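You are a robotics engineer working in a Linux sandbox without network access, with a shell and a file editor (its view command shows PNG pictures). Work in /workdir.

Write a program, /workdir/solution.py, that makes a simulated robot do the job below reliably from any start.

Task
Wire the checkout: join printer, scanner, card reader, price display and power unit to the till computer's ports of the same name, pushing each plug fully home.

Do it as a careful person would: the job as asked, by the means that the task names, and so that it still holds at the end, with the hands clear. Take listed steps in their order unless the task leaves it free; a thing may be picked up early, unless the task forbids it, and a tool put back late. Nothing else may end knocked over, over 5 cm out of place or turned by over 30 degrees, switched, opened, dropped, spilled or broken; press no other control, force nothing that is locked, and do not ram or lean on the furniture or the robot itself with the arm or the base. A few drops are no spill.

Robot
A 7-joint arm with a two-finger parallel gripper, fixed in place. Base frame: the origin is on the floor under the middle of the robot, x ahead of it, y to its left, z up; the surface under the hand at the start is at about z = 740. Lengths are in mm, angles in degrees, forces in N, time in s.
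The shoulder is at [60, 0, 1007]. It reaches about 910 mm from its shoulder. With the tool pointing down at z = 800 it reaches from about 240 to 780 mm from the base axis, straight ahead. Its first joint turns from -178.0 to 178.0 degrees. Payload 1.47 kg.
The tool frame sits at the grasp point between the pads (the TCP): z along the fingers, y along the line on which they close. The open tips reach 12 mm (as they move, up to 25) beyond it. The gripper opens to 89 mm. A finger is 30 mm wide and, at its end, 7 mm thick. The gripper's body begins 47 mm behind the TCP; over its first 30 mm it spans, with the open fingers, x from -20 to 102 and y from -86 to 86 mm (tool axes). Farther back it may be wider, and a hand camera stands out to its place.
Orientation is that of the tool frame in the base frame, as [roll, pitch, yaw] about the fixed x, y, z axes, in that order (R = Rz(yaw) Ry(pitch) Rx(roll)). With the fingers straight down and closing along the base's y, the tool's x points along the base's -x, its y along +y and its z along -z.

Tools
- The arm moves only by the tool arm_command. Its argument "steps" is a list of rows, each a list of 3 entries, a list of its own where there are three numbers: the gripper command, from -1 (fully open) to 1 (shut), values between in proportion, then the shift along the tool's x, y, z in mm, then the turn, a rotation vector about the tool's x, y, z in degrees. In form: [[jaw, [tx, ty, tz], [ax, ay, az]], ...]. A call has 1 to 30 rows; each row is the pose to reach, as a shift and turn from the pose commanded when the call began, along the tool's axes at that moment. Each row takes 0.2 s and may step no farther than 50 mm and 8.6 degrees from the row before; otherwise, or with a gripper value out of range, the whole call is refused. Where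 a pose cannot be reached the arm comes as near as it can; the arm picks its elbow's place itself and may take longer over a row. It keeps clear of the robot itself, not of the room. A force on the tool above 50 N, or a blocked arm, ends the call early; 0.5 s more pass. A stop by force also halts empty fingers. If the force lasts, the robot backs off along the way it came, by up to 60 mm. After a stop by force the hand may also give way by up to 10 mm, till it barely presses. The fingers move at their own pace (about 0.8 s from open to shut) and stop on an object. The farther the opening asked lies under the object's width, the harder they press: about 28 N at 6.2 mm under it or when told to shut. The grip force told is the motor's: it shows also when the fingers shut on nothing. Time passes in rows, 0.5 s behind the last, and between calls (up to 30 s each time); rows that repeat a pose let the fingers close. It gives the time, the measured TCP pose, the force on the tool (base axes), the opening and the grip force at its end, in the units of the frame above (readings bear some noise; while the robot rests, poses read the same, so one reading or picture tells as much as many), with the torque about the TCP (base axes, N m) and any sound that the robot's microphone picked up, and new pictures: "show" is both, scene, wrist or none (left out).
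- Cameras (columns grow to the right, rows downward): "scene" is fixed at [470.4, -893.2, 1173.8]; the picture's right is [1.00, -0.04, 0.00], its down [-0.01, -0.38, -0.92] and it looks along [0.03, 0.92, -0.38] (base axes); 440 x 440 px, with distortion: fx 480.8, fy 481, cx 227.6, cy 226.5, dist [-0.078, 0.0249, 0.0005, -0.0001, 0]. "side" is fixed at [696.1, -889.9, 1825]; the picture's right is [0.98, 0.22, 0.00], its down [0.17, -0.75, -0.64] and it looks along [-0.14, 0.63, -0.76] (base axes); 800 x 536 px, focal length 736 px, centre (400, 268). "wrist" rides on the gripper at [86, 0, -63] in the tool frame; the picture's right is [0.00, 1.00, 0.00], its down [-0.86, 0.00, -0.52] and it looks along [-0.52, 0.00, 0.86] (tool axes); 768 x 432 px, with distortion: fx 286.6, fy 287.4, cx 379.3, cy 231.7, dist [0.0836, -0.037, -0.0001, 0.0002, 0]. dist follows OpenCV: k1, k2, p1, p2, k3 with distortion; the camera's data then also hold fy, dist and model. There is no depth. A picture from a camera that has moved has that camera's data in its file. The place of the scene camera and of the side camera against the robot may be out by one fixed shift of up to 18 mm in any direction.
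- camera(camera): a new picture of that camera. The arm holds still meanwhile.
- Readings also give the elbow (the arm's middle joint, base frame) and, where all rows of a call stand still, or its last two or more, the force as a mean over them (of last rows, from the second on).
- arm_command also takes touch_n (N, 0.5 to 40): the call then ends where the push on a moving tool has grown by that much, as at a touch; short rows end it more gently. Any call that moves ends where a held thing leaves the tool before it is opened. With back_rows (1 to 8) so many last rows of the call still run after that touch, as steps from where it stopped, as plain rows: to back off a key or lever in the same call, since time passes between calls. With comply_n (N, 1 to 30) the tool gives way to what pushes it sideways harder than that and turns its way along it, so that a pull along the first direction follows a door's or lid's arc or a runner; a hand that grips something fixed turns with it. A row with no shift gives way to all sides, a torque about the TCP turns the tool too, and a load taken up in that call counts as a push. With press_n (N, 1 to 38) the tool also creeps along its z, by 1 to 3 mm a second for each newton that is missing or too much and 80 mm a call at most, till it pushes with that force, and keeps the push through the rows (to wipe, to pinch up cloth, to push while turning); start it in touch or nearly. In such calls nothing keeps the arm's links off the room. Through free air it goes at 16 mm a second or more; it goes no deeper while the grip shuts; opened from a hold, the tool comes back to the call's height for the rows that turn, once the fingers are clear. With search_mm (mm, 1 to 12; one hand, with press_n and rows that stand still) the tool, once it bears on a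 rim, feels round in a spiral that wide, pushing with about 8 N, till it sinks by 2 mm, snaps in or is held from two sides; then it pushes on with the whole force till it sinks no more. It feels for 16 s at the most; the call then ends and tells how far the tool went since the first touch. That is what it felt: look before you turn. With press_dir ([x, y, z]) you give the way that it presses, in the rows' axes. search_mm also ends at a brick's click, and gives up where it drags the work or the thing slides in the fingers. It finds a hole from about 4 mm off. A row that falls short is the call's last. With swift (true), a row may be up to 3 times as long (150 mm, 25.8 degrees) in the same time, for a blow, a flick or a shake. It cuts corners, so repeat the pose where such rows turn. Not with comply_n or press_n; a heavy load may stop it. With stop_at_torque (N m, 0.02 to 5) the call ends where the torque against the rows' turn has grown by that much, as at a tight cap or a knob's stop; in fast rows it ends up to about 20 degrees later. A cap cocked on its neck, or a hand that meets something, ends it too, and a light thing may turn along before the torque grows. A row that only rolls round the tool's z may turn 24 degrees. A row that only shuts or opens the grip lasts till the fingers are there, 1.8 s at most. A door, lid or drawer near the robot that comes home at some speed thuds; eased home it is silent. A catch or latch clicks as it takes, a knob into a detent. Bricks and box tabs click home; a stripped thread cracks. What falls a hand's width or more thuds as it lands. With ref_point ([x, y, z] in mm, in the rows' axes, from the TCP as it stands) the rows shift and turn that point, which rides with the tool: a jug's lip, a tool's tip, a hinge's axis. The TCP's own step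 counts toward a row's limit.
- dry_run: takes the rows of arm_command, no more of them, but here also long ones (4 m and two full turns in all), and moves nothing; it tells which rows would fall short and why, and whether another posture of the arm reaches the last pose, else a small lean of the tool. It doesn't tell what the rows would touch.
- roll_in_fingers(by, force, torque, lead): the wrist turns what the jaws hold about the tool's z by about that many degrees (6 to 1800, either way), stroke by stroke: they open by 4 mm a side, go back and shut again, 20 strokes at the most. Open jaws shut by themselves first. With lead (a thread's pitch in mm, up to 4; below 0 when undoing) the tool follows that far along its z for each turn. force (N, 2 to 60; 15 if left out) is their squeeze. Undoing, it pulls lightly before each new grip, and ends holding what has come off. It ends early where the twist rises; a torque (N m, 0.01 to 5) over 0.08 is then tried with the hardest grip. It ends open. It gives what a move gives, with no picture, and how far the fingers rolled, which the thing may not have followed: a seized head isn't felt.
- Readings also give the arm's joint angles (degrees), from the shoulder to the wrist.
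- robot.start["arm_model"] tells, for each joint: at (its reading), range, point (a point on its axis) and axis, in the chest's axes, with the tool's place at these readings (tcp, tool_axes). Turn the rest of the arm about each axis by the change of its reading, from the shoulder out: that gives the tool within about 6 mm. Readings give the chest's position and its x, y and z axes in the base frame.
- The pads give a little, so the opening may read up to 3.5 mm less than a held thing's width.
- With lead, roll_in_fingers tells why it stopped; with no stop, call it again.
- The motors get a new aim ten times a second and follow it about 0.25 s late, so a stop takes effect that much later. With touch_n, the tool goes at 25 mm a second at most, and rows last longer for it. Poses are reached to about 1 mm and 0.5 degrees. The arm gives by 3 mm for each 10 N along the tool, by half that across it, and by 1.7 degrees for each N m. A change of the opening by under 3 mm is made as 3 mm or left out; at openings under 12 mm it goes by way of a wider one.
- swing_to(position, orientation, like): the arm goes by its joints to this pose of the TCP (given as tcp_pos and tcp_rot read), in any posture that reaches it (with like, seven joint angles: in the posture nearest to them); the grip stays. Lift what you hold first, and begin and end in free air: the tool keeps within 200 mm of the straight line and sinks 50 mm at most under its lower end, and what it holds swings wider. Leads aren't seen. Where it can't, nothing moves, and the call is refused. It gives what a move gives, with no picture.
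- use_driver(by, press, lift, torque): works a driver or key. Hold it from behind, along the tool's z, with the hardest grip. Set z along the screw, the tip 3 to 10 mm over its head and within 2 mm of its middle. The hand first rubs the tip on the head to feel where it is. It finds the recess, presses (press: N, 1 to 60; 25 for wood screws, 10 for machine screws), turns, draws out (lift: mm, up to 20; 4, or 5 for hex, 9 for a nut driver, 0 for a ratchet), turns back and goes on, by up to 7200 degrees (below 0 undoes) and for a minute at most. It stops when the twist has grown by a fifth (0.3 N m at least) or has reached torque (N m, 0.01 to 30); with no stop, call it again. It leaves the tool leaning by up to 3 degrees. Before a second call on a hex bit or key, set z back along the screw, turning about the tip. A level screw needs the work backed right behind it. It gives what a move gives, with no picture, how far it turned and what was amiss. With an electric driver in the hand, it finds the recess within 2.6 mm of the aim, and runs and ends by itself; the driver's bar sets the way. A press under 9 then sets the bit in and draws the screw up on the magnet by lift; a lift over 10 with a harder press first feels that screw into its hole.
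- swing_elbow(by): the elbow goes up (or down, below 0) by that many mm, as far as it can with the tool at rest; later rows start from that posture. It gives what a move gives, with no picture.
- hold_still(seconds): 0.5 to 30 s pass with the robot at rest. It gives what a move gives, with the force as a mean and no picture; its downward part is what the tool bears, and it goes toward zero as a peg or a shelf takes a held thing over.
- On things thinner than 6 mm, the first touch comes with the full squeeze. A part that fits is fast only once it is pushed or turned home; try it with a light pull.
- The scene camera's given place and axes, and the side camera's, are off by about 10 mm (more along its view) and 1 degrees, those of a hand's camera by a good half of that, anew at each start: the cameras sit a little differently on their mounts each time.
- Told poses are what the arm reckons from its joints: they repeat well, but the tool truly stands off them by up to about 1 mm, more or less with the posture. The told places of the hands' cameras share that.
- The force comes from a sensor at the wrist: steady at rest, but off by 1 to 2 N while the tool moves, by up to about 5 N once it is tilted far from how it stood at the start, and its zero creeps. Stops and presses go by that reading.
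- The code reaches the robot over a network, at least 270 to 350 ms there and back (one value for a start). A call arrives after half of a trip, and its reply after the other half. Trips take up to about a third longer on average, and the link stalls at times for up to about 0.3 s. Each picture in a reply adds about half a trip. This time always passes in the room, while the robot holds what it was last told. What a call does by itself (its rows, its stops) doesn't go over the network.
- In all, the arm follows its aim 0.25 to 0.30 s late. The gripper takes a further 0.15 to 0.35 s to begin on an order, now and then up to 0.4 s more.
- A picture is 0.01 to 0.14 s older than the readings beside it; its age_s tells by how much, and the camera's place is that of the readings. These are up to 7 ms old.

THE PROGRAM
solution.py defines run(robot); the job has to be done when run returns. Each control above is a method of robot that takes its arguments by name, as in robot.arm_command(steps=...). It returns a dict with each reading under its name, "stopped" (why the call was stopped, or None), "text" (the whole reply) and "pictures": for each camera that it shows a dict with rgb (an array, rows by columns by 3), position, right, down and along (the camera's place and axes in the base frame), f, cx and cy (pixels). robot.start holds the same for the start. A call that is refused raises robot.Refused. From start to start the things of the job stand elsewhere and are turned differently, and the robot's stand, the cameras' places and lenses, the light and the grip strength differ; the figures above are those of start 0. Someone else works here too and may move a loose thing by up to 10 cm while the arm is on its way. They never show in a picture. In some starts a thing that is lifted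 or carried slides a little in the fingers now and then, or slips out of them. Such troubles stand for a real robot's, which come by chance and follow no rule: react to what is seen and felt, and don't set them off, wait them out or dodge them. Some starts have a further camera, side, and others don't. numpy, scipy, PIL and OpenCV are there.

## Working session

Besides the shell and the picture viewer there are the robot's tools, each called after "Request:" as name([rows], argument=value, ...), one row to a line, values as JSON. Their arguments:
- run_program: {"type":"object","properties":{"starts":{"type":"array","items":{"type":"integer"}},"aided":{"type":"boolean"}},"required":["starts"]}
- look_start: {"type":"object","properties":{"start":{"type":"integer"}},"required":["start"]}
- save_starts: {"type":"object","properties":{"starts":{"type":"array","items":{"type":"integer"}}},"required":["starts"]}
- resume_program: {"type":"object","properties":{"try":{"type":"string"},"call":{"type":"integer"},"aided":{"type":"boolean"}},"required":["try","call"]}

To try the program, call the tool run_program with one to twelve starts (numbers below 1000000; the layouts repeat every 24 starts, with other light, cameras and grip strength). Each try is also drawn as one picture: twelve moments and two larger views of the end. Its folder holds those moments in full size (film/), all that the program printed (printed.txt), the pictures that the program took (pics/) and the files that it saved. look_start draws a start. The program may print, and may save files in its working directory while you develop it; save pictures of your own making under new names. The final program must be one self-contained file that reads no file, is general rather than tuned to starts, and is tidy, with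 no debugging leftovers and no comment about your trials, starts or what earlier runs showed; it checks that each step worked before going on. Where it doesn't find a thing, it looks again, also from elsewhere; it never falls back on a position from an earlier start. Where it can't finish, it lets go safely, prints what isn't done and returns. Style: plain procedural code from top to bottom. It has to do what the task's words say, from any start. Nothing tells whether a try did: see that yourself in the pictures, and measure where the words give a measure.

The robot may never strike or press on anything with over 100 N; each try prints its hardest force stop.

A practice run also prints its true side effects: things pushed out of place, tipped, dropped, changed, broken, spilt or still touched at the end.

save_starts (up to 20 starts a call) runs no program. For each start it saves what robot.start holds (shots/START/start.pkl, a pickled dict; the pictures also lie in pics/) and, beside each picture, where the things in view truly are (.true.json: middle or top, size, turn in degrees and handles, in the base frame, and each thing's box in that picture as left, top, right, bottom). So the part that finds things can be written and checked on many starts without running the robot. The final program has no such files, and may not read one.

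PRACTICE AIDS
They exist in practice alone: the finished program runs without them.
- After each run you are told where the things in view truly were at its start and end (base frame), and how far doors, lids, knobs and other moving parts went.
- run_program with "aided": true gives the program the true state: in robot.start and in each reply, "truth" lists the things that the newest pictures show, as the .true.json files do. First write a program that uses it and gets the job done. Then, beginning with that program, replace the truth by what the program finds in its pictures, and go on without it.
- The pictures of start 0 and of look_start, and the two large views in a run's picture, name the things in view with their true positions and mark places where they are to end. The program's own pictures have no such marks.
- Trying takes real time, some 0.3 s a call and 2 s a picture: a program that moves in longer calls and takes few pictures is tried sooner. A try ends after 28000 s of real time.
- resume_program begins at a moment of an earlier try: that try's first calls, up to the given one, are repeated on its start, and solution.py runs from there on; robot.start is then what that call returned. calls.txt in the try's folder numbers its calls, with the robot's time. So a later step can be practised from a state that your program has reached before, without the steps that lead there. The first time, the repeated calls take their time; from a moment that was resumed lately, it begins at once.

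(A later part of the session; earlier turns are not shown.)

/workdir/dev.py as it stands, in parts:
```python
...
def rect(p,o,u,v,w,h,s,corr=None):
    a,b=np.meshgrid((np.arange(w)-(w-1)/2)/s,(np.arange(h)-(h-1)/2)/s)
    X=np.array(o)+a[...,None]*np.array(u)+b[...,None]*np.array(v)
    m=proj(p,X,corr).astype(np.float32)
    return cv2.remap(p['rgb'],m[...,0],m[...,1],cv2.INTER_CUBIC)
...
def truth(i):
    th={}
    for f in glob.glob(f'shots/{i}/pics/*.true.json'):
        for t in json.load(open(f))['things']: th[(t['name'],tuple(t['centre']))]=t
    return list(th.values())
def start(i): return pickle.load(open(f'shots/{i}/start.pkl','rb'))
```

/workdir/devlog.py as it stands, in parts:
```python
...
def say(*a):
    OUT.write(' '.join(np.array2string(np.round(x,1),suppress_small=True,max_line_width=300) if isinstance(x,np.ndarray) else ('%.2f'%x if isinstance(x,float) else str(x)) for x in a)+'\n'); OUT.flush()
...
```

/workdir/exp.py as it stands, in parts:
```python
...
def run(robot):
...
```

```bash
cd /workdir && cat src/d_motion.py src/e_survey.py
```

```text
OPEN_MM = 89.0
READY_MM = 32.0
FINGER_TIP = 24.8
FINGER_HALF = 15.0
SAFE_Z = 850.0
ELBOW_ASIDE = np.array([60.0, 72.0, -77.0, 97.0, 82.0, 63.0, 140.0])


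def arm_pose(start, angles):
    """Tool place, tool axes and Jacobian at these joint angles."""
    model, chest = start["arm_model"], np.array(start["chest position"])
    rotation, shift, axes, points = np.eye(3), chest, [], []
    for axis, point, change in zip(np.array(model["axis"]), np.array(model["point"]), angles - model["at"]):
        axes.append(rotation @ axis)
        points.append(rotation @ point + shift)
        joint = cv2.Rodrigues(axis * np.radians(change))[0]
        shift = shift + rotation @ (point - joint @ point)
        rotation = rotation @ joint
    place = rotation @ model["tcp"] + shift
    jacobian = np.vstack([np.cross(axes, place - np.array(points)).T, 300 * np.transpose(axes)])
    return place, rotation @ np.transpose(model["tool_axes"]), jacobian


def joint_angles(start, pose, side):
    """Joint angles for a tool pose with the elbow to the left (side 1) or right (-1), or None."""
    angles = ELBOW_ASIDE * [side, 1, side, 1, side, 1, side]
    angles[0] += np.degrees(np.arctan2(pose[0][1], pose[0][0]))
    low, high = (np.array(start["arm_model"]["range"]) + [7, -7]).T
    low[3], low[5], high[1] = 42, 15, 100
    for _ in range(80):
        place, axes, jacobian = arm_pose(start, angles)
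        error = np.r_[pose[0] - place, 300 * Rotation.from_matrix(pose[1] @ axes.T).as_rotvec()]
        if np.linalg.norm(error) < 0.5:
            return angles
        error *= min(1, 40 / np.linalg.norm(error))
        for _ in range(2):
            change = np.degrees(jacobian.T @ np.linalg.solve(jacobian @ jacobian.T + 100 * np.eye(6), error))
            jacobian = jacobian * ~((angles + change < low) | (angles + change > high))
        angles = np.clip(angles + change, low, high)
    return None


def side_for(work, poses):
    """The elbow side from which all these poses are reached, the present one if it will do, or None."""
    for side in (work["side"], -work["side"]):
        if all(joint_angles(work["robot"].start, pose, side) is not None for pose in poses):
            return side
    return None


def hand_ahead(axes, opening):
    """How far the hand stands out from the TCP along the base's x."""
    half = opening / 2
    corners = [(x, side * y, z) for side in (-1, 1) for x, y, z in (
        (-15, half + 9, 25), (15, half + 9, 25), (-15, half + 14, 8), (-15, half + 22, -15), (-16, half + 38, -42),
        (16, half + 38, -42), (-22, 62, -77), (22, 62, -77), (-62, 30, -120), (105, 22, -60))]
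    return (np.array(corners) @ axes[0]).max()


def note_reply(work, reply):
    work["reply"] = reply
    work["heard"] += [line[6:].strip() for line in reply["text"].splitlines() if line.startswith("heard:")]
    return reply


def move(work, poses, opening=None, pace=35.0, pause=0, **options):
    """Goes through the poses in straight lines, at most pace mm a row; gives the last reply."""
    if opening is not None:
        work["opening"] = opening
    jaw = 1 - 2 * work["opening"] / OPEN_MM
    path = [work["aim"]]
    for place, axes in poses:
        from_place, from_axes = path[-1]
        swing = Rotation.from_matrix(from_axes.T @ axes).as_rotvec()
        count = int(max(1, np.ceil(np.linalg.norm(place - from_place) / pace - 1e-6),
                        np.ceil(np.degrees(np.linalg.norm(swing)) / 6)))
        path += [(from_place + (place - from_place) * part, from_axes @ cv2.Rodrigues(swing * part)[0])
                 for part in np.arange(1, count + 1) / count]
    path = path[1:] + path[-1:] * pause
    show = options.pop("show", None)
    while path:
        rows, path = path[:30], path[30:]
        place, axes = work["aim"]
        steps = [[jaw, (axes.T @ (p - place)).tolist(), Rotation.from_matrix(axes.T @ a).as_rotvec(degrees=True).tolist()]
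                 for p, a in rows]
        shown = {"show": show} if show and not path else {}
        reply = note_reply(work, work["robot"].arm_command(steps=steps, **options, **shown))
        work["aim"] = rows[-1]
        if reply["stopped"] or "press_n" in options:
            work["aim"] = tool_pose(reply)
            break
    return reply


def shifted(pose, x=0.0, y=0.0, z=0.0):
    return pose[0] + [x, y, z], pose[1]


def is_at(work, pose, tolerance=4.0):
    place, axes = tool_pose(work["reply"])
    return (np.linalg.norm(place - pose[0]) < tolerance
            and Rotation.from_matrix(axes.T @ pose[1]).magnitude() < np.radians(tolerance))


def raised(pose, height):
    return shifted(pose, z=max(0.0, height - pose[0][2]))


def change_side(work, side, toward):
    """Swings the elbow and wrist over, high above the table and far from the devices."""
    place, axes = work["aim"]
    if place[2] < 940 or place[0] > 520:
        move(work, [raised(work["aim"], SAFE_Z), (np.array([min(place[0], 500), place[1], max(place[2], 960)]), axes)])
    y = np.clip(toward, -250, 250)
    pose = np.array([450, y, 980.0]), hand_axes(np.degrees(np.arctan2(y, 450)) + 20 * side, 5)
    note_reply(work, work["robot"].swing_to(
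        position=pose[0].tolist(), orientation=Rotation.from_matrix(pose[1]).as_euler("xyz", degrees=True).tolist(),
        like=joint_angles(work["robot"].start, pose, side).tolist()))
    work["aim"] = tool_pose(work["reply"]) if work["reply"]["stopped"] else pose
    work["side"] = side


def travel(work, pose, side=None, **options):
    """Takes the empty hand to a pose by way of free air; tells whether it got there."""
    side = side or side_for(work, [pose])
    if side is None:
        return False
    if side != work["side"]:
        change_side(work, side, pose[0][1])
    height = min(SAFE_Z, max(work["aim"][0][2], pose[0][2]) + 0.2 * np.linalg.norm((work["aim"][0] - pose[0])[:2]))
    corners = [raised(work["aim"], height), raised(pose, height), pose]
    move(work, [corner for corner, before in zip(corners, [work["aim"]] + corners)
                if corner is pose or np.linalg.norm(corner[0] - before[0]) > 1], READY_MM, **options)
    return is_at(work, pose)


def view_pose(work, target, yaw, lean, distance, clearance=25.0):
    """Tool pose from which the hand camera looks at target, with the hand clear of the devices."""
    axes = hand_axes(yaw, lean)
    sight = axes @ turn("y", -33) @ [0, 0, 1]
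    place = target - distance * sight - axes @ work["camera_in_hand"]
    while place[0] + hand_ahead(axes, READY_MM) > work["face_x"] - clearance:
        place = place - 5 * axes @ turn("y", -45) @ [0, 0, 1] * [1, 1, 0] - [2, 0, 0]
    return place, axes


def look_from(work, pose, side=None):
    """The hand camera's picture from this pose, or None if the arm doesn't get there."""
    if travel(work, pose, side, show="wrist"):
        return work["reply"]["pictures"]["wrist"]
    return None


def behind_fingers(pixel):
    return pixel[1] > 255 and abs(pixel[0] - 380) < 95 + 0.5 * (pixel[1] - 255)


def adjust(sightings, mount, places):
    """Fits the hand camera's seat and the ports' places to (picture, port number, pixel) sightings."""
    by_picture = {}
    for picture, number, pixel in sightings:
        by_picture.setdefault(id(picture), (picture, [], []))[1].append(number)
        by_picture[id(picture)][2].append(pixel)

    def cost(unknown):
        seat, ports = unknown[:6], unknown[6:].reshape(-1, 3)
        misses = [(project(picture, seat, ports[numbers]) - pixels).ravel() for picture, numbers, pixels in by_picture.values()]
        level = (ports - ports.mean(0))[:, [0, 2]].ravel()
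        return np.concatenate(misses + [level, seat / 30, (ports - places).ravel() / 100])

    result = least_squares(cost, np.r_[mount, places.ravel()], loss="soft_l1", f_scale=0.5)
    return result.x[:6], result.x[6:].reshape(-1, 3), np.median(np.abs(result.fun[:2 * len(sightings)]))


def port_pictures(work, aside):
    """Pictures of the row of devices from many directions, with the ports that each shows."""
    seen = []
    for side in (work["side"], -work["side"]):
        wide = np.array([540, -side * (170 + aside), 900.0]), hand_axes(0, 20)
        picture = look_from(work, wide, side)
        x, ports = find_port_row(picture, work["mount"]) if picture else (None, [])
        if len(ports) < 3:
            continue
        work["face_x"] = x
        seen.append((picture, x, ports))
        outer = -side * max(-side * y for _, y, _ in ports)
        inner = -side * (110 + aside)
        for y, yaw, lean, distance in ((outer + side * 50, -10, 25, 190), (inner, -10, 0, 240), (inner, 50, 0, 240),
                                       (inner, 50, 28, 200), (inner, -10, 30, 190), (side * 30, 12, 20, 190)):
            pose = view_pose(work, np.array([x, y, PORT_Z]), side * yaw, lean, distance, 40)
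            picture = look_from(work, pose, side) if side_for(work, [pose]) == side else None
            if picture:
                seen.append((picture, *find_port_row(picture, work["mount"])))
    return seen


def find_ports(work):
    """Finds the two ports of each colour and how the hand camera sits; tells whether that worked."""
    seen = []
    for aside in (0, 90, -70):
        seen += port_pictures(work, aside)
        colours, places, sightings = [], [], []
        for colour in HOLE:
            spots = [(picture, np.array([x, y, PORT_Z])) for picture, x, ports in seen for _, y, name in ports
                     if name == colour and abs(x - work["face_x"]) < 40]
            for _ in range(2):
                groups = [[spot for spot in spots if abs(spot[1][1] - other[1][1]) < 30] for other in spots]
                group = max(groups, key=len, default=[])
                if len(group) >= 2:
                    middle = np.median([place for _, place in group], 0)
                    sightings += [(picture, len(places), project(picture, work["mount"], place)) for picture, place in group]
                    colours.append(colour)
                    places.append(middle)
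                    spots = [spot for spot in spots if abs(spot[1][1] - middle[1]) > 70]
        if len(places) < 2 * len(HOLE):
            continue
        mount, places, error = adjust(sightings, work["mount"], np.array(places))
        for reach in (4, 2.5):
            sightings = []
            for picture, _, _ in seen:
                eye = camera_pose(picture, mount)[0]
                for number, (colour, place) in enumerate(zip(colours, places)):
                    if np.linalg.norm(place - eye) < 380 and not behind_fingers(project(picture, mount, place)):
                        pixel = port_pixel(picture, mount, colour, place, reach)
                        sightings += [] if pixel is None else [(picture, number, pixel)]
            mount, places, error = adjust(sightings, mount, places)
        if error < 0.6 and len({number for _, number, _ in sightings}) == len(places):
            work["mount"], work["face_x"] = mount, places[:, 0].min()
            work["ports"] = [{"colour": colours[i], "place": places[i], "done": False} for i in np.argsort(places[:, 1])]
            return True
    return False


def begin(robot):
    place, axes = tool_pose(robot.start)
    work = {"robot": robot, "reply": robot.start, "aim": (place, axes), "opening": READY_MM, "heard": [],
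            "mount": np.zeros(6), "face_x": np.inf, "ports": [],
            "camera_in_hand": axes.T @ (robot.start["pictures"]["wrist"]["position"] - place)}
    change_side(work, 1 if robot.start["joint angles"][6] > 0 else -1, place[1])
    return work
```

```bash
cd /workdir && cat src/f_hand.py exp.py devlog.py last.sh mont.py dev.py
```

```text
NOSE = {"blue": 9.0, "green": 9.0, "yellow": 13.0, "white": 9.0, "red": 10.0}
CARRY_Z = 803.0


def grip_pose(plug, lean, back=0.0, gap=1.5):
    """Tool pose that takes a lying plug by its sides, with the fingers behind its front."""
    sine, cosine = np.sin(np.radians(lean)), np.cos(np.radians(lean))
    ahead = BODY[0] - 4 - back - FINGER_TIP * sine - FINGER_HALF * cosine
    place = plug[:3] + ahead * turn("z", plug[3])[:, 0]
    place[2] = TABLE_Z + gap + FINGER_TIP * cosine + FINGER_HALF * sine
    return place, hand_axes(plug[3], lean)


def hold_of(tool, plug):
    """How a plug sits in the hand: its middle in the tool's axes, and the hand's lean against it."""
    nose = tool[1].T @ plug_axes(plug)[:, 0]
    return tool[1].T @ (plug[:3] - tool[0]), np.degrees(np.arctan2(nose[2], -nose[0]))


def tool_for(hold, middle, yaw=0.0):
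    """Tool pose that brings the held plug level to this place."""
    axes = hand_axes(yaw, hold[1])
    return middle - axes @ hold[0], axes


def held_plug(tool, hold):
    yaw, drop, roll = Rotation.from_matrix(tool[1] @ hand_axes(0, hold[1]).T).as_euler("ZYX", degrees=True)
    return np.r_[tool[0] + tool[1] @ hold[0], yaw, -drop, roll]


def seat_of(port, out=0.0):
    """Middle of a plug that is home in this port, or that much further out."""
    return port["place"] - [BODY[0] + out, 0, 0]


def view_of(work, picture, colour):
    return picture, lead_shares(picture, work["table"])[colour]


def measure_hold(work, colour, hold):
    """The hold as the newest picture shows it, and the part of the plug's outline that was seen."""
    tool = tool_pose(work["reply"])
    view = view_of(work, work["reply"]["pictures"]["wrist"], colour)
    plug, seen = fit_plug([view], work["mount"], held_plug(tool, hold), np.array([3, 3, 3, 0.2, 6, 0.2]), (6, 3, 1.5))
    return hold_of(tool, plug), seen


import sys; sys.path.insert(0,'/workdir')
from devlog import *
def tr(work,colour,near):
    T=[t for t in work['reply'].get('truth',[]) if t['name']==colour+' plug']
    if not T: return None
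    t=min(T,key=lambda t:np.linalg.norm(near[:3]-t['centre'])); return np.r_[t['centre'],t['yaw']+90,t['tilt']]
def run(robot):
    robot=Spy(robot); work=begin(robot)
    ok=find_ports(work)
    say(ok,robot.n,work['reply']['clock'],np.round(work['mount'],2).tolist())
    say(np.array([p['place'] for p in work['ports']]).T)
    ys=[p['place'][1] for p in work['ports']]
    for colour in ('blue','yellow','red','white','green'):
      ports=[p for p in work['ports'] if p['colour']==colour]
      for n in range(2):
        found=[]
        for y in (np.mean(ys)-work['side']*180,np.mean(ys)+work['side']*180):
            pic=look_from(work,(np.array([500,y,990.]),hand_axes(0,0)))
            work.setdefault('table',table_colour(pic))
            for q,p in plugs_on_table(pic,work['mount'],view_of(work,pic,colour)[1],(300,ys[0]-90),(work['face_x']-12,ys[-1]+150)):
                if q>1.5 and not any(o['done'] and np.linalg.norm(p[:2]-seat_of(o)[:2])<45 for o in ports): found.append((q,p))
        found.sort(key=lambda f:-f[0]); plugs=[]
        for q,p in found:
            if all(np.linalg.norm(p[:2]-o[:2])>20 for o in plugs): plugs.append(p)
        plugs=sorted(plugs[:2-n],key=lambda p:p[1]); say(colour,n,*plugs)
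        if len(plugs)<2-n: break
        if n==0:
            k=int(np.linalg.norm(seat_of(ports[1])-plugs[0][:3])<np.linalg.norm(seat_of(ports[0])-plugs[1][:3])); plug,port=plugs[k],ports[k]
        else: plug,port=plugs[0],[p for p in ports if not p['done']][0]
        for lean in (15,20,25,30,10):
            g=grip_pose(plug,lean); hold=hold_of(g,plug); look=view_pose(work,plug[:3],plug[3],lean-10,170,15)
            side=side_for(work,[g,shifted(g,z=50),tool_for(hold,seat_of(port,-6)),tool_for(hold,seat_of(port,40)+[0,0,32])])
            if side: break
        say('lean',lean,side,hold[1],port['place'])
        if not side: break
        if not travel(work,shifted(g,z=40),side,show='wrist'): say('not there')
        v=view_of(work,work['reply']['pictures']['wrist'],colour)
        plug,seen=fit_plug([v],work['mount'],plug,np.array([6,6,.3,10,1,1]),(8,4,2)); say('hover',plug,seen,tr(work,colour,plug))
        g=grip_pose(plug,lean)
        move(work,[shifted(g,z=18)]); move(work,[g],touch_n=4,pace=5)
        move(work,[work['aim']],0.0,show='wrist')
        tool=tool_pose(work['reply']); hold=hold_of(tool,plug); say('grip',work['reply']['grip_width'],hold[0],hold[1])
        hold,seen=measure_hold(work,colour,hold); say('  ',hold[0],hold[1],seen)
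        over=tool_for(hold,seat_of(port,30)+[0,0,32])
        move(work,[raised(work['aim'],over[0][2]),over],pace=20,show='wrist')
        hold,seen=measure_hold(work,colour,hold); p=held_plug(tool_pose(work['reply']),hold); say('  ',hold[0],hold[1],seen,p,tr(work,colour,p))
        move(work,[tool_for(hold,seat_of(port,38))],pace=10,show='wrist')
        h2,seen=measure_hold(work,colour,hold); say('  ',h2[0],h2[1],seen)
        move(work,[tool_for(hold,seat_of(port,NOSE[colour]+2))],pace=10)
        work['heard']=[]; prof=[]
        for k in range(24):
            r=move(work,[shifted(work['aim'],x=1.5)],pace=1.5)
            d=held_plug(tool_pose(r),hold)[:3]-seat_of(port); prof.append('%.1f:%.0f,%.0f,%.0f'%(d[0],*r['contact_force']))
            if work['heard'] or r['stopped'] or r['contact_force'][0]<-32: break
        say('   ',*prof,d)
        if not work['heard']:
            move(work,[shifted(work['aim'],x=-10)])
            r=move(work,[work['aim']],pause=2,press_n=25,press_dir=(work['aim'][1].T@[1,0,0]).tolist(),search_mm=5)
            say('search',held_plug(tool_pose(r),hold)[:3]-seat_of(port))
        move(work,[work['aim']],READY_MM); port['done']=True
        r=move(work,[shifted(work['aim'],x=-5,z=40)],show='wrist'); say('home',tr(work,colour,seat_of(port)),robot.n)
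    save(work)
import pickle, numpy as np, time
OUT=open('log.txt','w'); L=[]
def say(*a):
    OUT.write(' '.join(np.array2string(np.round(x,1),suppress_small=True,max_line_width=300) if isinstance(x,np.ndarray) else ('%.2f'%x if isinstance(x,float) else str(x)) for x in a)+'\n'); OUT.flush()
KNOWN=('clock','tcp_pos','tcp_rot','contact_force','moment','grip_width','grasp_force','joint angles','elbow','chest position','chest axes',"joints allow a turn about the tool's z of",'mean force','stops so far','taken')
class Spy:
    def __init__(s,robot): s.r=robot; s.start=robot.start; s.Refused=robot.Refused; s.n=0; s.verbose=False
    def __getattr__(s,name):
        f=getattr(s.r,name)
        def g(**kw):
            r=f(**kw); s.n+=1; L.append((name,kw,r))
            extra=[l[:170] for l in r['text'].split('\n') if l.split(':')[0] not in KNOWN]
            if (extra or s.verbose) and 'tcp_pos' in r: say('  #%d'%s.n,r['tcp_pos'],r['tcp_rot'][1],'F',r['contact_force'],'w',r['grip_width'],*extra)
            return r
        return g
def save(work=None):
    pickle.dump((L,{k:v for k,v in (work or {}).items() if k!='robot'}),open('L.pkl','wb'))
#!/bin/bash
cat $(ls -d /workdir/runs/* | tail -1)/log.txt
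import sys,pickle,cv2,numpy as np
run=sys.argv[1]; sc=float(sys.argv[2]); cols=int(sys.argv[3])
L,W=pickle.load(open(f'runs/{run}/L.pkl','rb'))
have=[i+1 for i,(n,kw,r) in enumerate(L) if 'wrist' in r.get('pictures',{})]
if len(sys.argv)==4: print(have); sys.exit()
if sys.argv[4]=='high':
    lo,hi=(int(a) for a in sys.argv[5:7])
    ks=[k for k in have if lo<=k<=hi and L[k-1][2]['pictures']['wrist']['position'][2]>1000]
else: ks=[min(have,key=lambda h:abs(h-int(a))) for a in sys.argv[4:]]
ims=[]
for k in ks:
    im=np.ascontiguousarray(L[k-1][2]['pictures']['wrist']['rgb'][::-1,::-1,::-1]); im=cv2.resize(im,None,fx=sc,fy=sc,interpolation=cv2.INTER_AREA)
    cv2.putText(im,str(k),(4,im.shape[0]-6),0,0.6,(255,255,0),2); ims.append(im)
while len(ims)%cols: ims.append(ims[0]*0)
cv2.imwrite('tmp/a.png',np.vstack([np.hstack(ims[i:i+cols]) for i in range(0,len(ims),cols)]))
import numpy as np, cv2, pickle, json
from scipy.spatial.transform import Rotation as Rot
from scipy.optimize import least_squares
def KD(p):
    return np.array([[p['f'],0,p['cx']],[0,p.get('fy',p['f']),p['cy']],[0,0,1.]]), np.array(p.get('dist',[0]*5),float)
def campose(p): return np.array(p['position'],float), np.array([p['right'],p['down'],p['along']],float).T
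def proj(p,X,corr=None):
    c,R=campose(p)
    if corr is not None:
        c=c+R@corr[:3]; R=R@Rot.from_rotvec(corr[3:6],degrees=True).as_matrix()
    q=(np.asarray(X,float)-c)@R
    x=q[...,0]/q[...,2]; y=q[...,1]/q[...,2]; k1,k2,p1,p2,k3=p['dist']
    r2=x*x+y*y; g=1+k1*r2+k2*r2*r2
    return np.stack([p['f']*(x*g+2*p1*x*y+p2*(r2+2*x*x))+p['cx'],p['fy']*(y*g+p1*(r2+2*y*y)+2*p2*x*y)+p['cy']],-1)
def rect(p,o,u,v,w,h,s,corr=None):
    a,b=np.meshgrid((np.arange(w)-(w-1)/2)/s,(np.arange(h)-(h-1)/2)/s)
    X=np.array(o)+a[...,None]*np.array(u)+b[...,None]*np.array(v)
    m=proj(p,X,corr).astype(np.float32)
    return cv2.remap(p['rgb'],m[...,0],m[...,1],cv2.INTER_CUBIC)
import glob
def truth(i):
    th={}
    for f in glob.glob(f'shots/{i}/pics/*.true.json'):
        for t in json.load(open(f))['things']: th[(t['name'],tuple(t['centre']))]=t
    return list(th.values())
def start(i): return pickle.load(open(f'shots/{i}/start.pkl','rb'))
```

View /workdir/start0/pics/000_side.png

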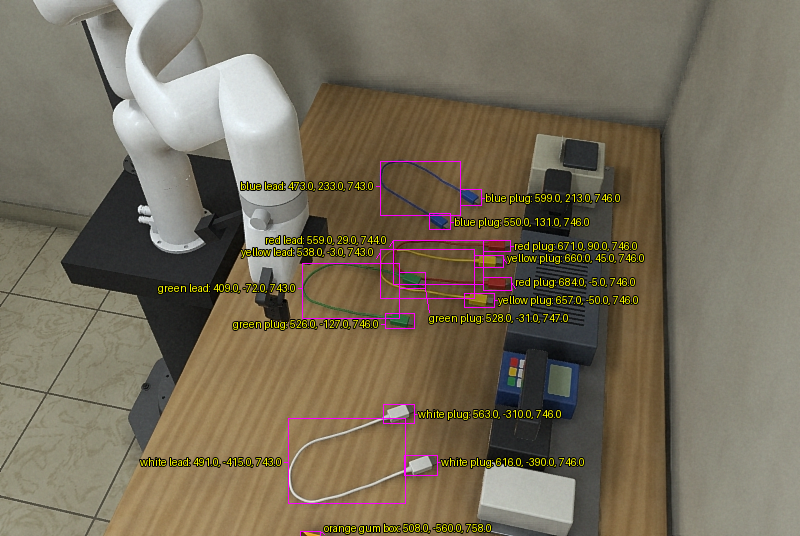

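```bash
cd /workdir && cat > t_lay.py <<'EOF'
from dev import *
for i in range(24):
    T=truth(i)
    till=[t for t in T if 'till' in t['name']]
    s=''
    for c in ('white','green','red','yellow','blue'):
        P=sorted([t for t in T if t['name']==c+' plug'],key=lambda t:t['centre'][1])
        y0=till[0]['centre'][1] if till else 0
        s+=' %s:'%c[0]+' '.join('(%d,%d,%d)'%(t['centre'][0],t['centre'][1]-y0,(t['yaw']+90+180)%360-180) for t in P)
    print(i,int(y0),s)
print(sorted({t['name'] for t in truth(0)}))
EOF
python3 t_lay.py; ls runs/009*; ls runs/009*/film; python3 mont.py 009_start3 1 1
```

```text
0 0  w:(616,-390,33) (563,-310,33) g:(526,-127,-2) (528,-31,-12) r:(684,-5,7) (671,90,7) y:(657,-50,0) (660,45,8) b:(550,131,-31) (599,213,-31)
1 0  w:(598,-210,9) (583,-115,9) g:(561,-48,16) (536,43,19) r:(656,-9,-8) (669,86,-6) y:(591,139,24) (573,233,22) b:(645,313,-5) (654,409,-5)
2 0  w:(630,-451,-18) (660,-360,-18) g:(649,-242,0) (648,-146,0) r:(670,-72,7) (672,25,4) y:(588,-37,21) (549,51,23) b:(561,141,4) (554,237,4)
3 0  w:(636,-426,9) (621,-332,9) g:(595,-274,-28) (640,-189,-28) r:(609,-128,-12) (621,-33,-7) y:(660,55,17) (632,147,17) b:(679,218,33) (627,299,33)
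4 0  w:(519,-347,-14) (542,-254,-14) g:(518,-177,-14) (541,-83,-14) r:(661,-231,9) (646,-137,9) y:(638,40,9) (623,135,9) b:(639,201,10) (622,295,10)
5 0  w:(643,-205,-21) (674,-116,-11) g:(651,-65,-13) (652,29,0) r:(636,130,5) (627,225,5) y:(646,274,-18) (676,366,-18) b:(560,348,3) (550,433,6)
6 0  w:(592,-402,-28) (637,-318,-28) g:(577,-132,33) (524,-52,33) r:(673,-161,-9) (688,-66,-9) y:(655,46,-7) (667,142,-7) b:(603,225,-31) (652,308,-31)
7 0  w:(533,-285,-6) (543,-190,-6) g:(682,-194,21) (648,-105,21) r:(600,-19,-24) (635,70,-27) y:(671,137,5) (664,233,5) b:(584,262,-22) (620,351,-22)
8 0  w:(612,-450,-24) (651,-362,-24) g:(516,-142,-24) (555,-54,-24) r:(691,-140,29) (646,-55,28) y:(675,71,-6) (685,167,-6) b:(604,238,1) (601,334,1)
9 0  w:(538,-202,-24) (577,-114,-24) g:(661,-131,-8) (674,-36,-8) r:(662,9,1) (660,105,1) y:(652,149,2) (649,245,2) b:(570,222,-23) (607,311,-23)
10 0  w:(661,-375,-3) (665,-279,-3) g:(541,-143,-17) (569,-51,-17) r:(671,-120,8) (658,-25,8) y:(633,51,22) (597,141,22) b:(590,209,16) (564,302,16)
11 0  w:(637,-346,-12) (657,-252,-12) g:(662,-163,-10) (678,-69,-10) r:(663,-24,-10) (680,71,-10) y:(627,158,26) (585,244,26) b:(600,301,-11) (619,395,-11)
12 0  w:(624,-338,-31) (672,-255,-31) g:(604,-166,35) (550,-87,35) r:(681,-12,-3) (685,84,-3) y:(593,6,15) (568,99,15) b:(663,301,-12) (683,395,-12)
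13 0  w:(601,-376,-6) (610,-281,-6) g:(532,-132,-17) (574,-40,-16) r:(647,-100,-11) (664,-8,-4) y:(628,72,30) (595,163,27) b:(613,241,19) (582,331,19)
14 0  w:(607,-397,-15) (633,-304,-15) g:(576,-137,32) (525,-55,32) r:(641,-73,-7) (654,22,-7) y:(611,64,-6) (621,159,-6) b:(640,207,-26) (682,294,-26)
15 0  w:(639,-243,20) (606,-152,20) g:(571,-109,0) (571,-13,0) r:(678,-94,21) (643,-4,21) y:(626,103,14) (603,196,14) b:(624,256,4) (618,352,4)
16 0  w:(573,-435,-24) (612,-347,-24) g:(607,-153,28) (562,-69,28) r:(683,-112,8) (669,-17,8) y:(684,67,9) (669,161,9) b:(617,115,14) (595,208,13)
17 0  w:(637,-456,-18) (666,-364,-18) g:(607,-234,12) (583,-140,11) r:(659,-117,32) (611,-33,30) y:(685,103,2) (682,199,2) b:(584,132,8) (571,227,8)
18 0  w:(564,-313,19) (532,-223,19) g:(627,-245,20) (594,-155,20) r:(671,-176,11) (653,-82,11) y:(579,-52,20) (545,38,20) b:(554,219,-8) (567,314,-8)
19 0  w:(670,-262,14) (647,-169,14) g:(637,-105,3) (632,-9,3) r:(670,-54,6) (657,41,7) y:(684,130,33) (632,211,33) b:(642,316,-7) (654,412,-7)
20 0  w:(564,-420,3) (559,-324,3) g:(668,-231,-11) (687,-137,-11) r:(610,-69,-15) (644,22,-19) y:(555,-16,3) (555,76,-1) b:(625,116,10) (608,210,10)
21 0  w:(587,-306,8) (574,-211,7) g:(652,-250,16) (623,-159,16) r:(658,-109,-2) (662,-13,-2) y:(641,44,-27) (684,129,-27) b:(640,213,-3) (645,309,-3)
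22 0  w:(670,-359,28) (624,-275,28) g:(558,-189,-32) (607,-108,-29) r:(626,-54,-8) (633,40,-1) y:(627,96,-15) (652,188,-15) b:(623,262,-20) (657,352,-20)
23 0  w:(654,-350,-9) (666,-254,-6) g:(626,-189,20) (618,-88,25) r:(627,-3,-8) (640,92,-8) y:(588,136,0) (567,230,2) b:(527,283,34) (519,387,31)
['blue lead', 'blue plug', 'green lead', 'green plug', 'orange gum box', 'red lead', 'red plug', 'white lead', 'white plug', 'yellow lead', 'yellow plug']
L.pkl
calls.txt
film
film.png
log.txt
pics
printed.txt
solution.py
00_0s.png
01_18s.png
02_42s.png
03_70s.png
04_87s.png
05_108s.png
06_128s.png
07_152s.png
08_192s.png
09_243s.png
10_286s.png
11_335s.png
[2, 3, 4, 5, 6, 7, 8, 11, 12, 13, 14, 15, 16, 17, 18, 19, 20, 23, 24, 25, 39, 40, 41, 42, 45, 46, 47, 60, 61, 62, 63, 66, 67, 68, 79, 80, 81, 82, 85, 86, 87, 102, 103, 104, 105, 106, 108, 111, 112, 113, 128, 129, 130, 131, 134, 135, 136, 152, 153, 154]
```

View /workdir/runs/009_start3/film.png

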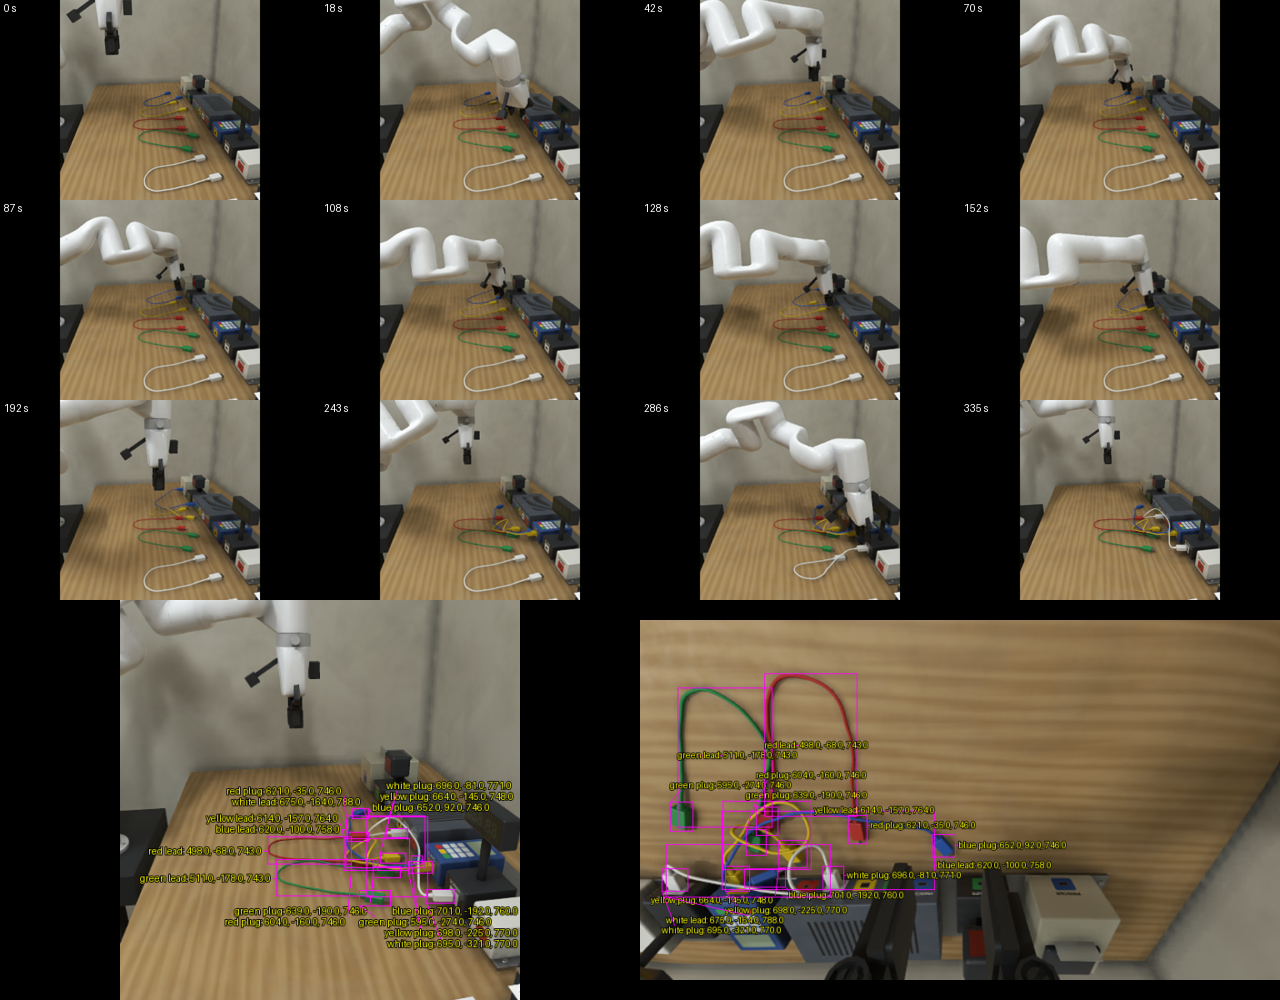

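```bash
cd /workdir && python3 mont.py 009_start3 0.8 2 18 40 61 103 129 154 && cat runs/009_start3/log.txt | cut -c1-260
```

```text
True 17 55.30 [4.72, -6.25, 4.24, -0.07, -0.24, 0.2]
[[ 714.2  713.7  714.1  714.2  714.1  714.5  714.4  714.3  714.   714. ]
 [-422.4 -325.4 -225.4 -127.4  -81.3  -35.2   11.1   57.3  155.4  285.4]
 [ 771.1  771.5  771.2  771.   771.   770.7  770.7  770.8  770.9  771.1]]
blue 0 [681.3 218.4 746.5  34.5  -0.1  -0.2] [629.5 299.8 746.5  33.8  -0.    0.2]
lean 15 -1 15.01 [714.  285.4 771.1]
hover [629.6 300.5 746.5  32.6   0.6   0.2] 1.00 [627. 299. 746.  33.  90.]
grip 19.20 [-3.4 -0.4 24.4] 14.64
   [-3.9 -0.5 24.8] 14.66 0.85
   [-4.3 -0.2 25.1] 13.99 0.90 [669.  285.8 803.    0.1   0.6   0.2] [665. 286. 804.   0.  89.]
   [-4.3 -0.1 25.5] 15.16 0.76
  #37 [690.0, 286.0, 793.5] 13.60 F [-9.4, -3.3, 1.0] w 18.80 heard: snap
    -9.3:-0,-0,-0 -7.9:-1,0,-0 -6.9:-0,-0,-1 -5.9:-3,-0,-2 -4.9:-4,0,-2 -4.5:-6,-0,-1 -4.0:-9,-1,-0 -3.0:-10,-2,-0 -2.2:-13,-3,1 -1.6:-15,-4,3 1.9:-9,-3,1 [ 1.9  0.4 -1.1]
home [696. 285. 771.   0.  88.] 39
blue 1 [682.2 219.6 746.5  34.4  -0.   -0.2]
lean 15 -1 15.04 [714.3  57.3 770.8]
hover [681.2 218.9 746.5  32.4   0.4  -0.2] 1.00 [679. 218. 746.  33.  90.]
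grip 19.20 [-2.8  0.4 23.7] 14.51
   [-3.4 -0.5 24.2] 13.94 0.93
   [-4.  -0.2 24.8] 13.47 0.88 [669.9  58.3 801.5  -0.    0.4  -0.1] [666.  58. 802.   0.  89.]
   [-4.6 -0.3 24.1] 10.04 0.76
  #58 [690.9, 57.9, 793.2] 12.70 F [-9.7, -1.8, 1.2] w 18.80 heard: snap
    -9.0:-0,0,-0 -7.7:-0,0,0 -6.0:-2,-0,-0 -5.7:-3,-0,-0 -4.5:-6,-1,1 -4.5:-8,-2,0 -3.1:-9,-2,2 -2.6:-12,-2,1 -2.2:-15,-2,2 1.8:-10,-2,1 [ 1.8  0.3 -0.9]
home [696.  58. 771.   0.  88.] 60
yellow 0 [661.9  55.5 746.5  17.3  -0.1  -0.2] [633.8 147.4 746.5  17.2  -0.2  -0.2]
lean 15 -1 15.16 [714.5 -35.2 770.7]
hover [632.8 147.4 746.6  16.6   0.3  -0.4] 1.00 [632. 147. 746.  17.  90.]
grip 19.20 [-1.7  0.9 23.9] 14.83
   [-1.9 -0.2 23.7] 14.44 0.90
   [-1.7  0.8 28.7] 10.08 0.54 [670.7 -35.  797.6  -0.1   4.5   0.1] [671. -35. 795.   1. 110.]
   [-3.6  0.2 30.7] 7.50 0.73
  #75 [687.0, -36.3, 798.2] 10.10 F [-0.4, -0.3, -0.1] w 0.00 stopped in row 1: the held thing left the tool; the commanded pose is now the measured one
    -12.8:-1,1,0 -12.0:-3,0,0 -12.0:-6,-0,2 -11.4:-9,-0,0 -9.6:-6,1,-2 -5.0:-0,-0,-0 [-5.  -0.3 -0.5]
  #77 [694.6, -37.7, 795.7] 9.90 F [-8.2, 2.0, 3.9] w 0.00 the tool went since the first touch: [0.1, -2.3, -2.6]
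search [ 2.5 -1.6 -3. ]
home [673. -40. 746. -27.  90.] 79
yellow 1 [662.   55.6 746.5  18.7  -0.1  -0.1]
lean 15 -1 15.13 [ 714.1 -225.4  771.2]
hover [660.9  55.  746.6  17.7   0.3  -0.3] 0.88 [660.  55. 746.  18.  90.]
grip 19.20 [-1.6  2.1 23. ] 14.93
   [-1.8 -0.1 22.8] 14.92 0.46
  #86 [661.2, -228.0, 823.9] 15.20 F [0.0, 0.4, -0.2] w 18.80 heard: pop, pop
   [-1.3 -0.  23. ] 15.24 0.39 [ 668.5 -228.1  802.    -0.4   -0.     0. ] [ 668. -228.  802.    0.   89.]
   [-1.7 -0.  23.9] 16.65 0.63
    -12.7:-0,-0,-0 -12.3:-3,-0,0 -12.3:-7,0,1 -12.3:-13,1,3 -12.4:-16,2,3 -12.4:-22,3,5 -12.4:-25,2,5 -12.3:-28,3,6 -11.4:-31,3,6 -11.0:-33,4,6 [-11.   -3.3  -2.6]
  #100 [693.3, -224.8, 792.3] 12.90 F [-1.8, -0.1, 0.2] w 18.80 the tool went since the first touch: [13.2, 3.5, 1.6] heard: snap stopped in row 3: it sank and bears again, or is held from two sides; the commanded pose is now the measured one
search [ 1.5  0.6 -1.1]
home [ 698. -225.  770.    0.   89.] 102
red 0 [624.  -35.  746.5  -2.6   0.1  -0.1]
white 0 [ 639.1 -427.9  746.5    7.3    0.    -0. ] [ 624.1 -332.7  746.5    6.    -0.    -0.1]
lean 15 1 14.99 [ 713.7 -325.4  771.5]
hover [ 640.2 -426.6  746.7    8.8    0.6   -0.1] 0.98 [ 636. -426.  746.    9.   90.]
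grip 19.20 [-2.9  0.4 24.4] 14.42
   [-3.1 -0.2 24.8] 14.28 0.66
   [-2.6 -0.  24.8] 13.00 0.61 [ 667.2 -326.   803.6   -0.     1.2   -0.1] [ 663. -326.  804.    0.   89.]
   [-3.1 -0.2 25.2] 15.00 0.54
  #126 [692.8, -325.2, 794.2] 12.50 F [-13.1, 4.1, 0.2] w 18.80 heard: snap
    -9.3:-0,0,0 -7.8:-0,0,0 -6.7:-0,0,0 -5.7:-1,-0,-1 -4.5:-4,0,-2 -4.1:-7,1,-1 -3.6:-9,2,-0 -2.2:-11,3,0 -1.8:-14,5,1 -1.4:-16,5,1 -1.0:-18,6,2 2.8:-13,4,0 [ 2.8  0.4 -0.9]
home [ 696. -325.  771.    0.   88.] 128
white 1 [ 624.4 -334.6  746.5    1.8    0.     0.1]
lean 15 1 14.99 [714.1 -81.3 771. ]
hover [ 624.  -330.5  746.5    3.6    0.2   -0. ] 0.83 [ 621. -330.  746.    3.   90.]
grip 18.80 [-2.7  0.5 24.7] 14.48
   [-4.4 -0.1 25.3] 13.13 0.39
   [-4.7 -0.1 26.1] 12.46 0.71 [668.5 -81.5 802.5  -0.1   0.8   0.2] [664. -81. 803.   0.  89.]
   [-5.6  0.  26.1] 13.53 0.44
  #150 [691.4, -81.2, 795.0] 11.40 F [-17.6, 2.7, 2.5] w 18.80 heard: snap
    -9.2:-0,-0,-0 -7.7:-0,-1,0 -6.3:-1,-0,0 -5.5:-2,-0,-1 -4.6:-4,0,-2 -3.7:-7,0,-1 -3.4:-8,2,-1 -2.2:-11,1,-0 -1.8:-13,2,1 -1.4:-16,2,2 -1.1:-19,4,3 1.3:-16,3,2 2.9:-18,3,2 [ 2.9  0.  -0.6]
home [696. -81. 771.   0.  87.] 152
green 0 [ 597.2 -275.2  746.5  -26.6    0.     0.1]
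```

View /workdir/tmp/a.png

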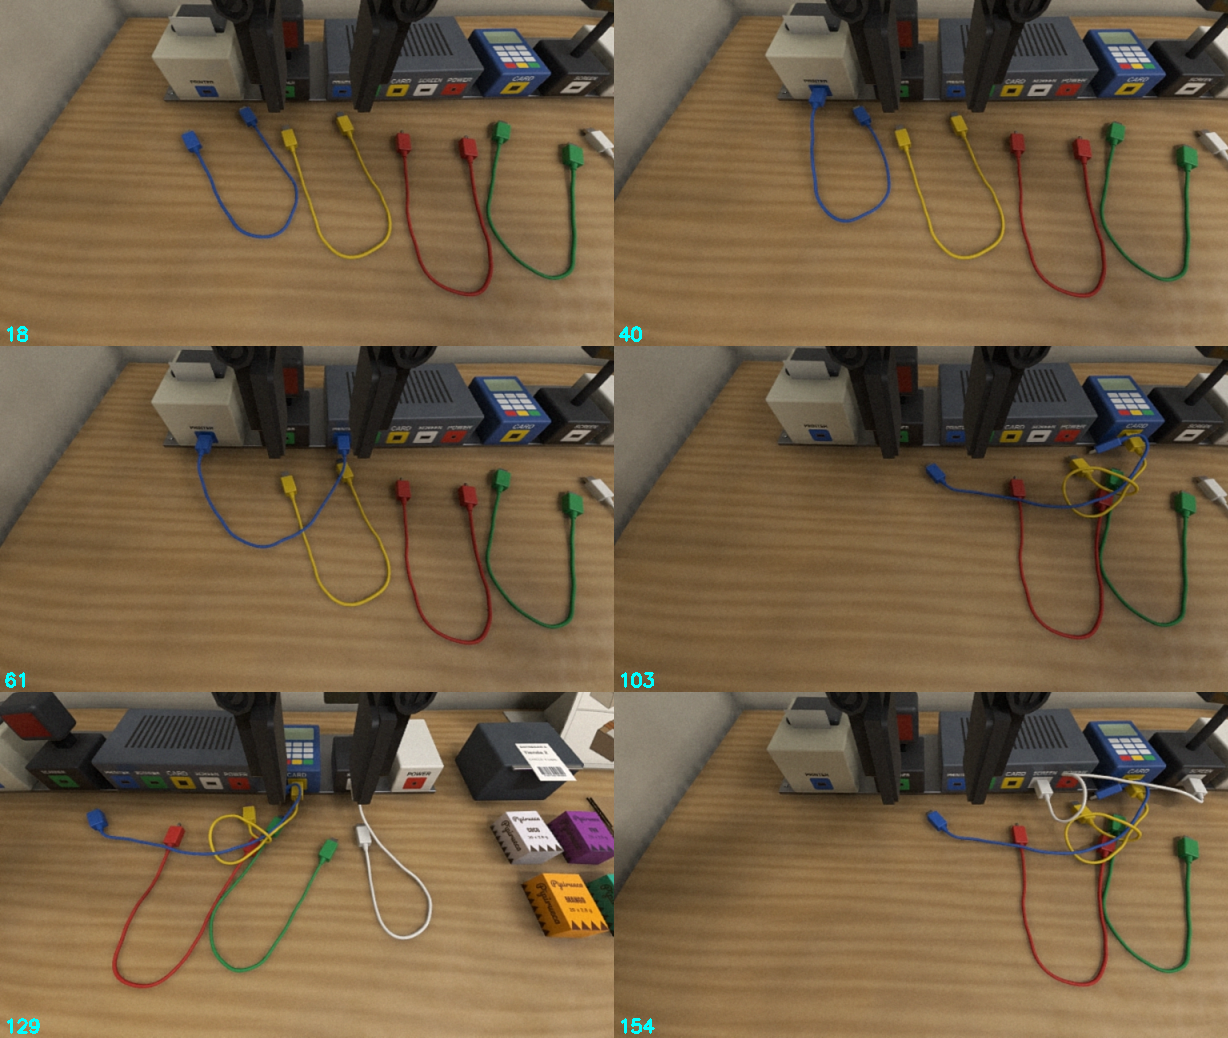

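```bash
cd /workdir && cat >> devlog.py <<'EOF'
def restore(robot,run,side):
    L0,W=pickle.load(open('/workdir/runs/%s/L.pkl'%run,'rb'))
    if 'arm_model' not in robot.start:
        S=pickle.load(open('/workdir/shots/%d/start.pkl'%(int(run.split('start')[1])%24),'rb')); robot.start=dict(robot.start,arm_model=S['arm_model']); say('no model')
    from scipy.spatial.transform import Rotation
    W.update(robot=robot,reply=robot.start,aim=(np.array(robot.start['tcp_pos'],float),Rotation.from_euler('xyz',robot.start['tcp_rot'],degrees=True).as_matrix()),side=side,heard=[])
    for p in W['ports']: p['done']=False
    return W
def plugs_true(r,colour):
    return sorted([np.r_[t['centre'],(t['yaw']+90+180)%360-180,t['tilt']] for t in r.get('truth',[]) if t['name']==colour+' plug'],key=lambda p:p[1])
EOF
python3 - <<'EOF'
import pickle,numpy as np
L,W=pickle.load(open('/workdir/runs/009_start3/L.pkl','rb'))
for k in (17,18,19,67,86): print(k,L[k-1][0],L[k-1][2]['tcp_pos'],L[k-1][2]['joint angles'],L[k-1][2]['contact_force'],L[k-1][2]['moment'])
print(L[17][2]['truth'][0]); print([ (t['name']) for t in L[17][2]['truth']])
S=pickle.load(open('/workdir/shots/3/start.pkl','rb')); print(S['arm_model']['range'])
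import sys; sys.path.insert(0,'/workdir')
from dev import *
# table's near edge from the side/scene picture
import cv2
ims=[]
for i in (0,3,5,8):
    S=start(i); p=S['pictures']['scene']; p=dict(p); p.setdefault('fy',p['f']); p.setdefault('dist',[0]*5)
    im=rect(p,[500,0,740],[0,-1,0],[-1,0,0],700,400,0.5)
    for x in (200,300,400,500,600,700): cv2.line(im,(0,int(200-(x-500)/2)),(10,int(200-(x-500)/2)),(255,255,0),1); cv2.putText(im,str(x),(12,int(204-(x-500)/2)),0,0.4,(255,255,0))
    for y in range(-600,601,200): cv2.putText(im,str(y),(int(350-y/2)-10,395),0,0.4,(255,255,0))
    ims.append(im)
cv2.imwrite('/workdir/tmp/a.png',np.vstack([np.hstack(ims[:2]),np.hstack(ims[2:])])[...,::-1])
EOF
```

```text
17 arm_command [660.5, -16.6, 853.6] [-60.8, 50.4, 72.0, 109.6, -72.9, 51.3, -124.2] [-0.5, 0.2, 0.4] [-0.04, -0.06, 0.0]
18 arm_command [499.7, 109.4, 989.9] [-71.4, 41.7, 104.5, 115.0, -40.8, 80.4, -134.0] [-0.3, 0.2, 0.0] [-0.03, -0.04, 0.0]
19 arm_command [499.6, -251.1, 989.9] [-97.9, 56.0, 100.6, 101.5, -54.8, 92.2, -172.6] [0.1, -0.2, -0.3] [0.02, 0.01, 0.0]
67 arm_command [661.8, -35.8, 824.9] [-65.0, 75.2, 85.6, 104.4, -86.0, 70.8, -139.8] [0.0, 0.5, -0.3] [-0.06, -0.01, -0.02]
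86 arm_command [661.2, -228.0, 823.9] [-77.1, 83.4, 89.4, 93.6, -88.0, 74.5, -162.6] [0.0, 0.4, -0.2] [-0.06, 0.01, -0.01]
{'name': 'blue lead', 'centre': [553.0, 194.0, 743.0], 'corners': [[481.0, 183.0, 742.0], [522.0, 134.0, 742.0], [659.0, 205.0, 746.0], [607.0, 286.0, 746.0]], 'top_z': 746.0}
['blue lead', 'blue plug', 'blue plug', 'green lead', 'green plug', 'green plug', 'yellow lead', 'yellow plug', 'yellow plug', 'white lead', 'white plug', 'white plug', 'red lead', 'red plug', 'red plug']
[[-175.0, 175.0], [-116.0, 118.0], [-175.0, 175.0], [-3.0, 181.0], [-175.0, 175.0], [-95.0, 178.0], [-175.0, 175.0]]
```

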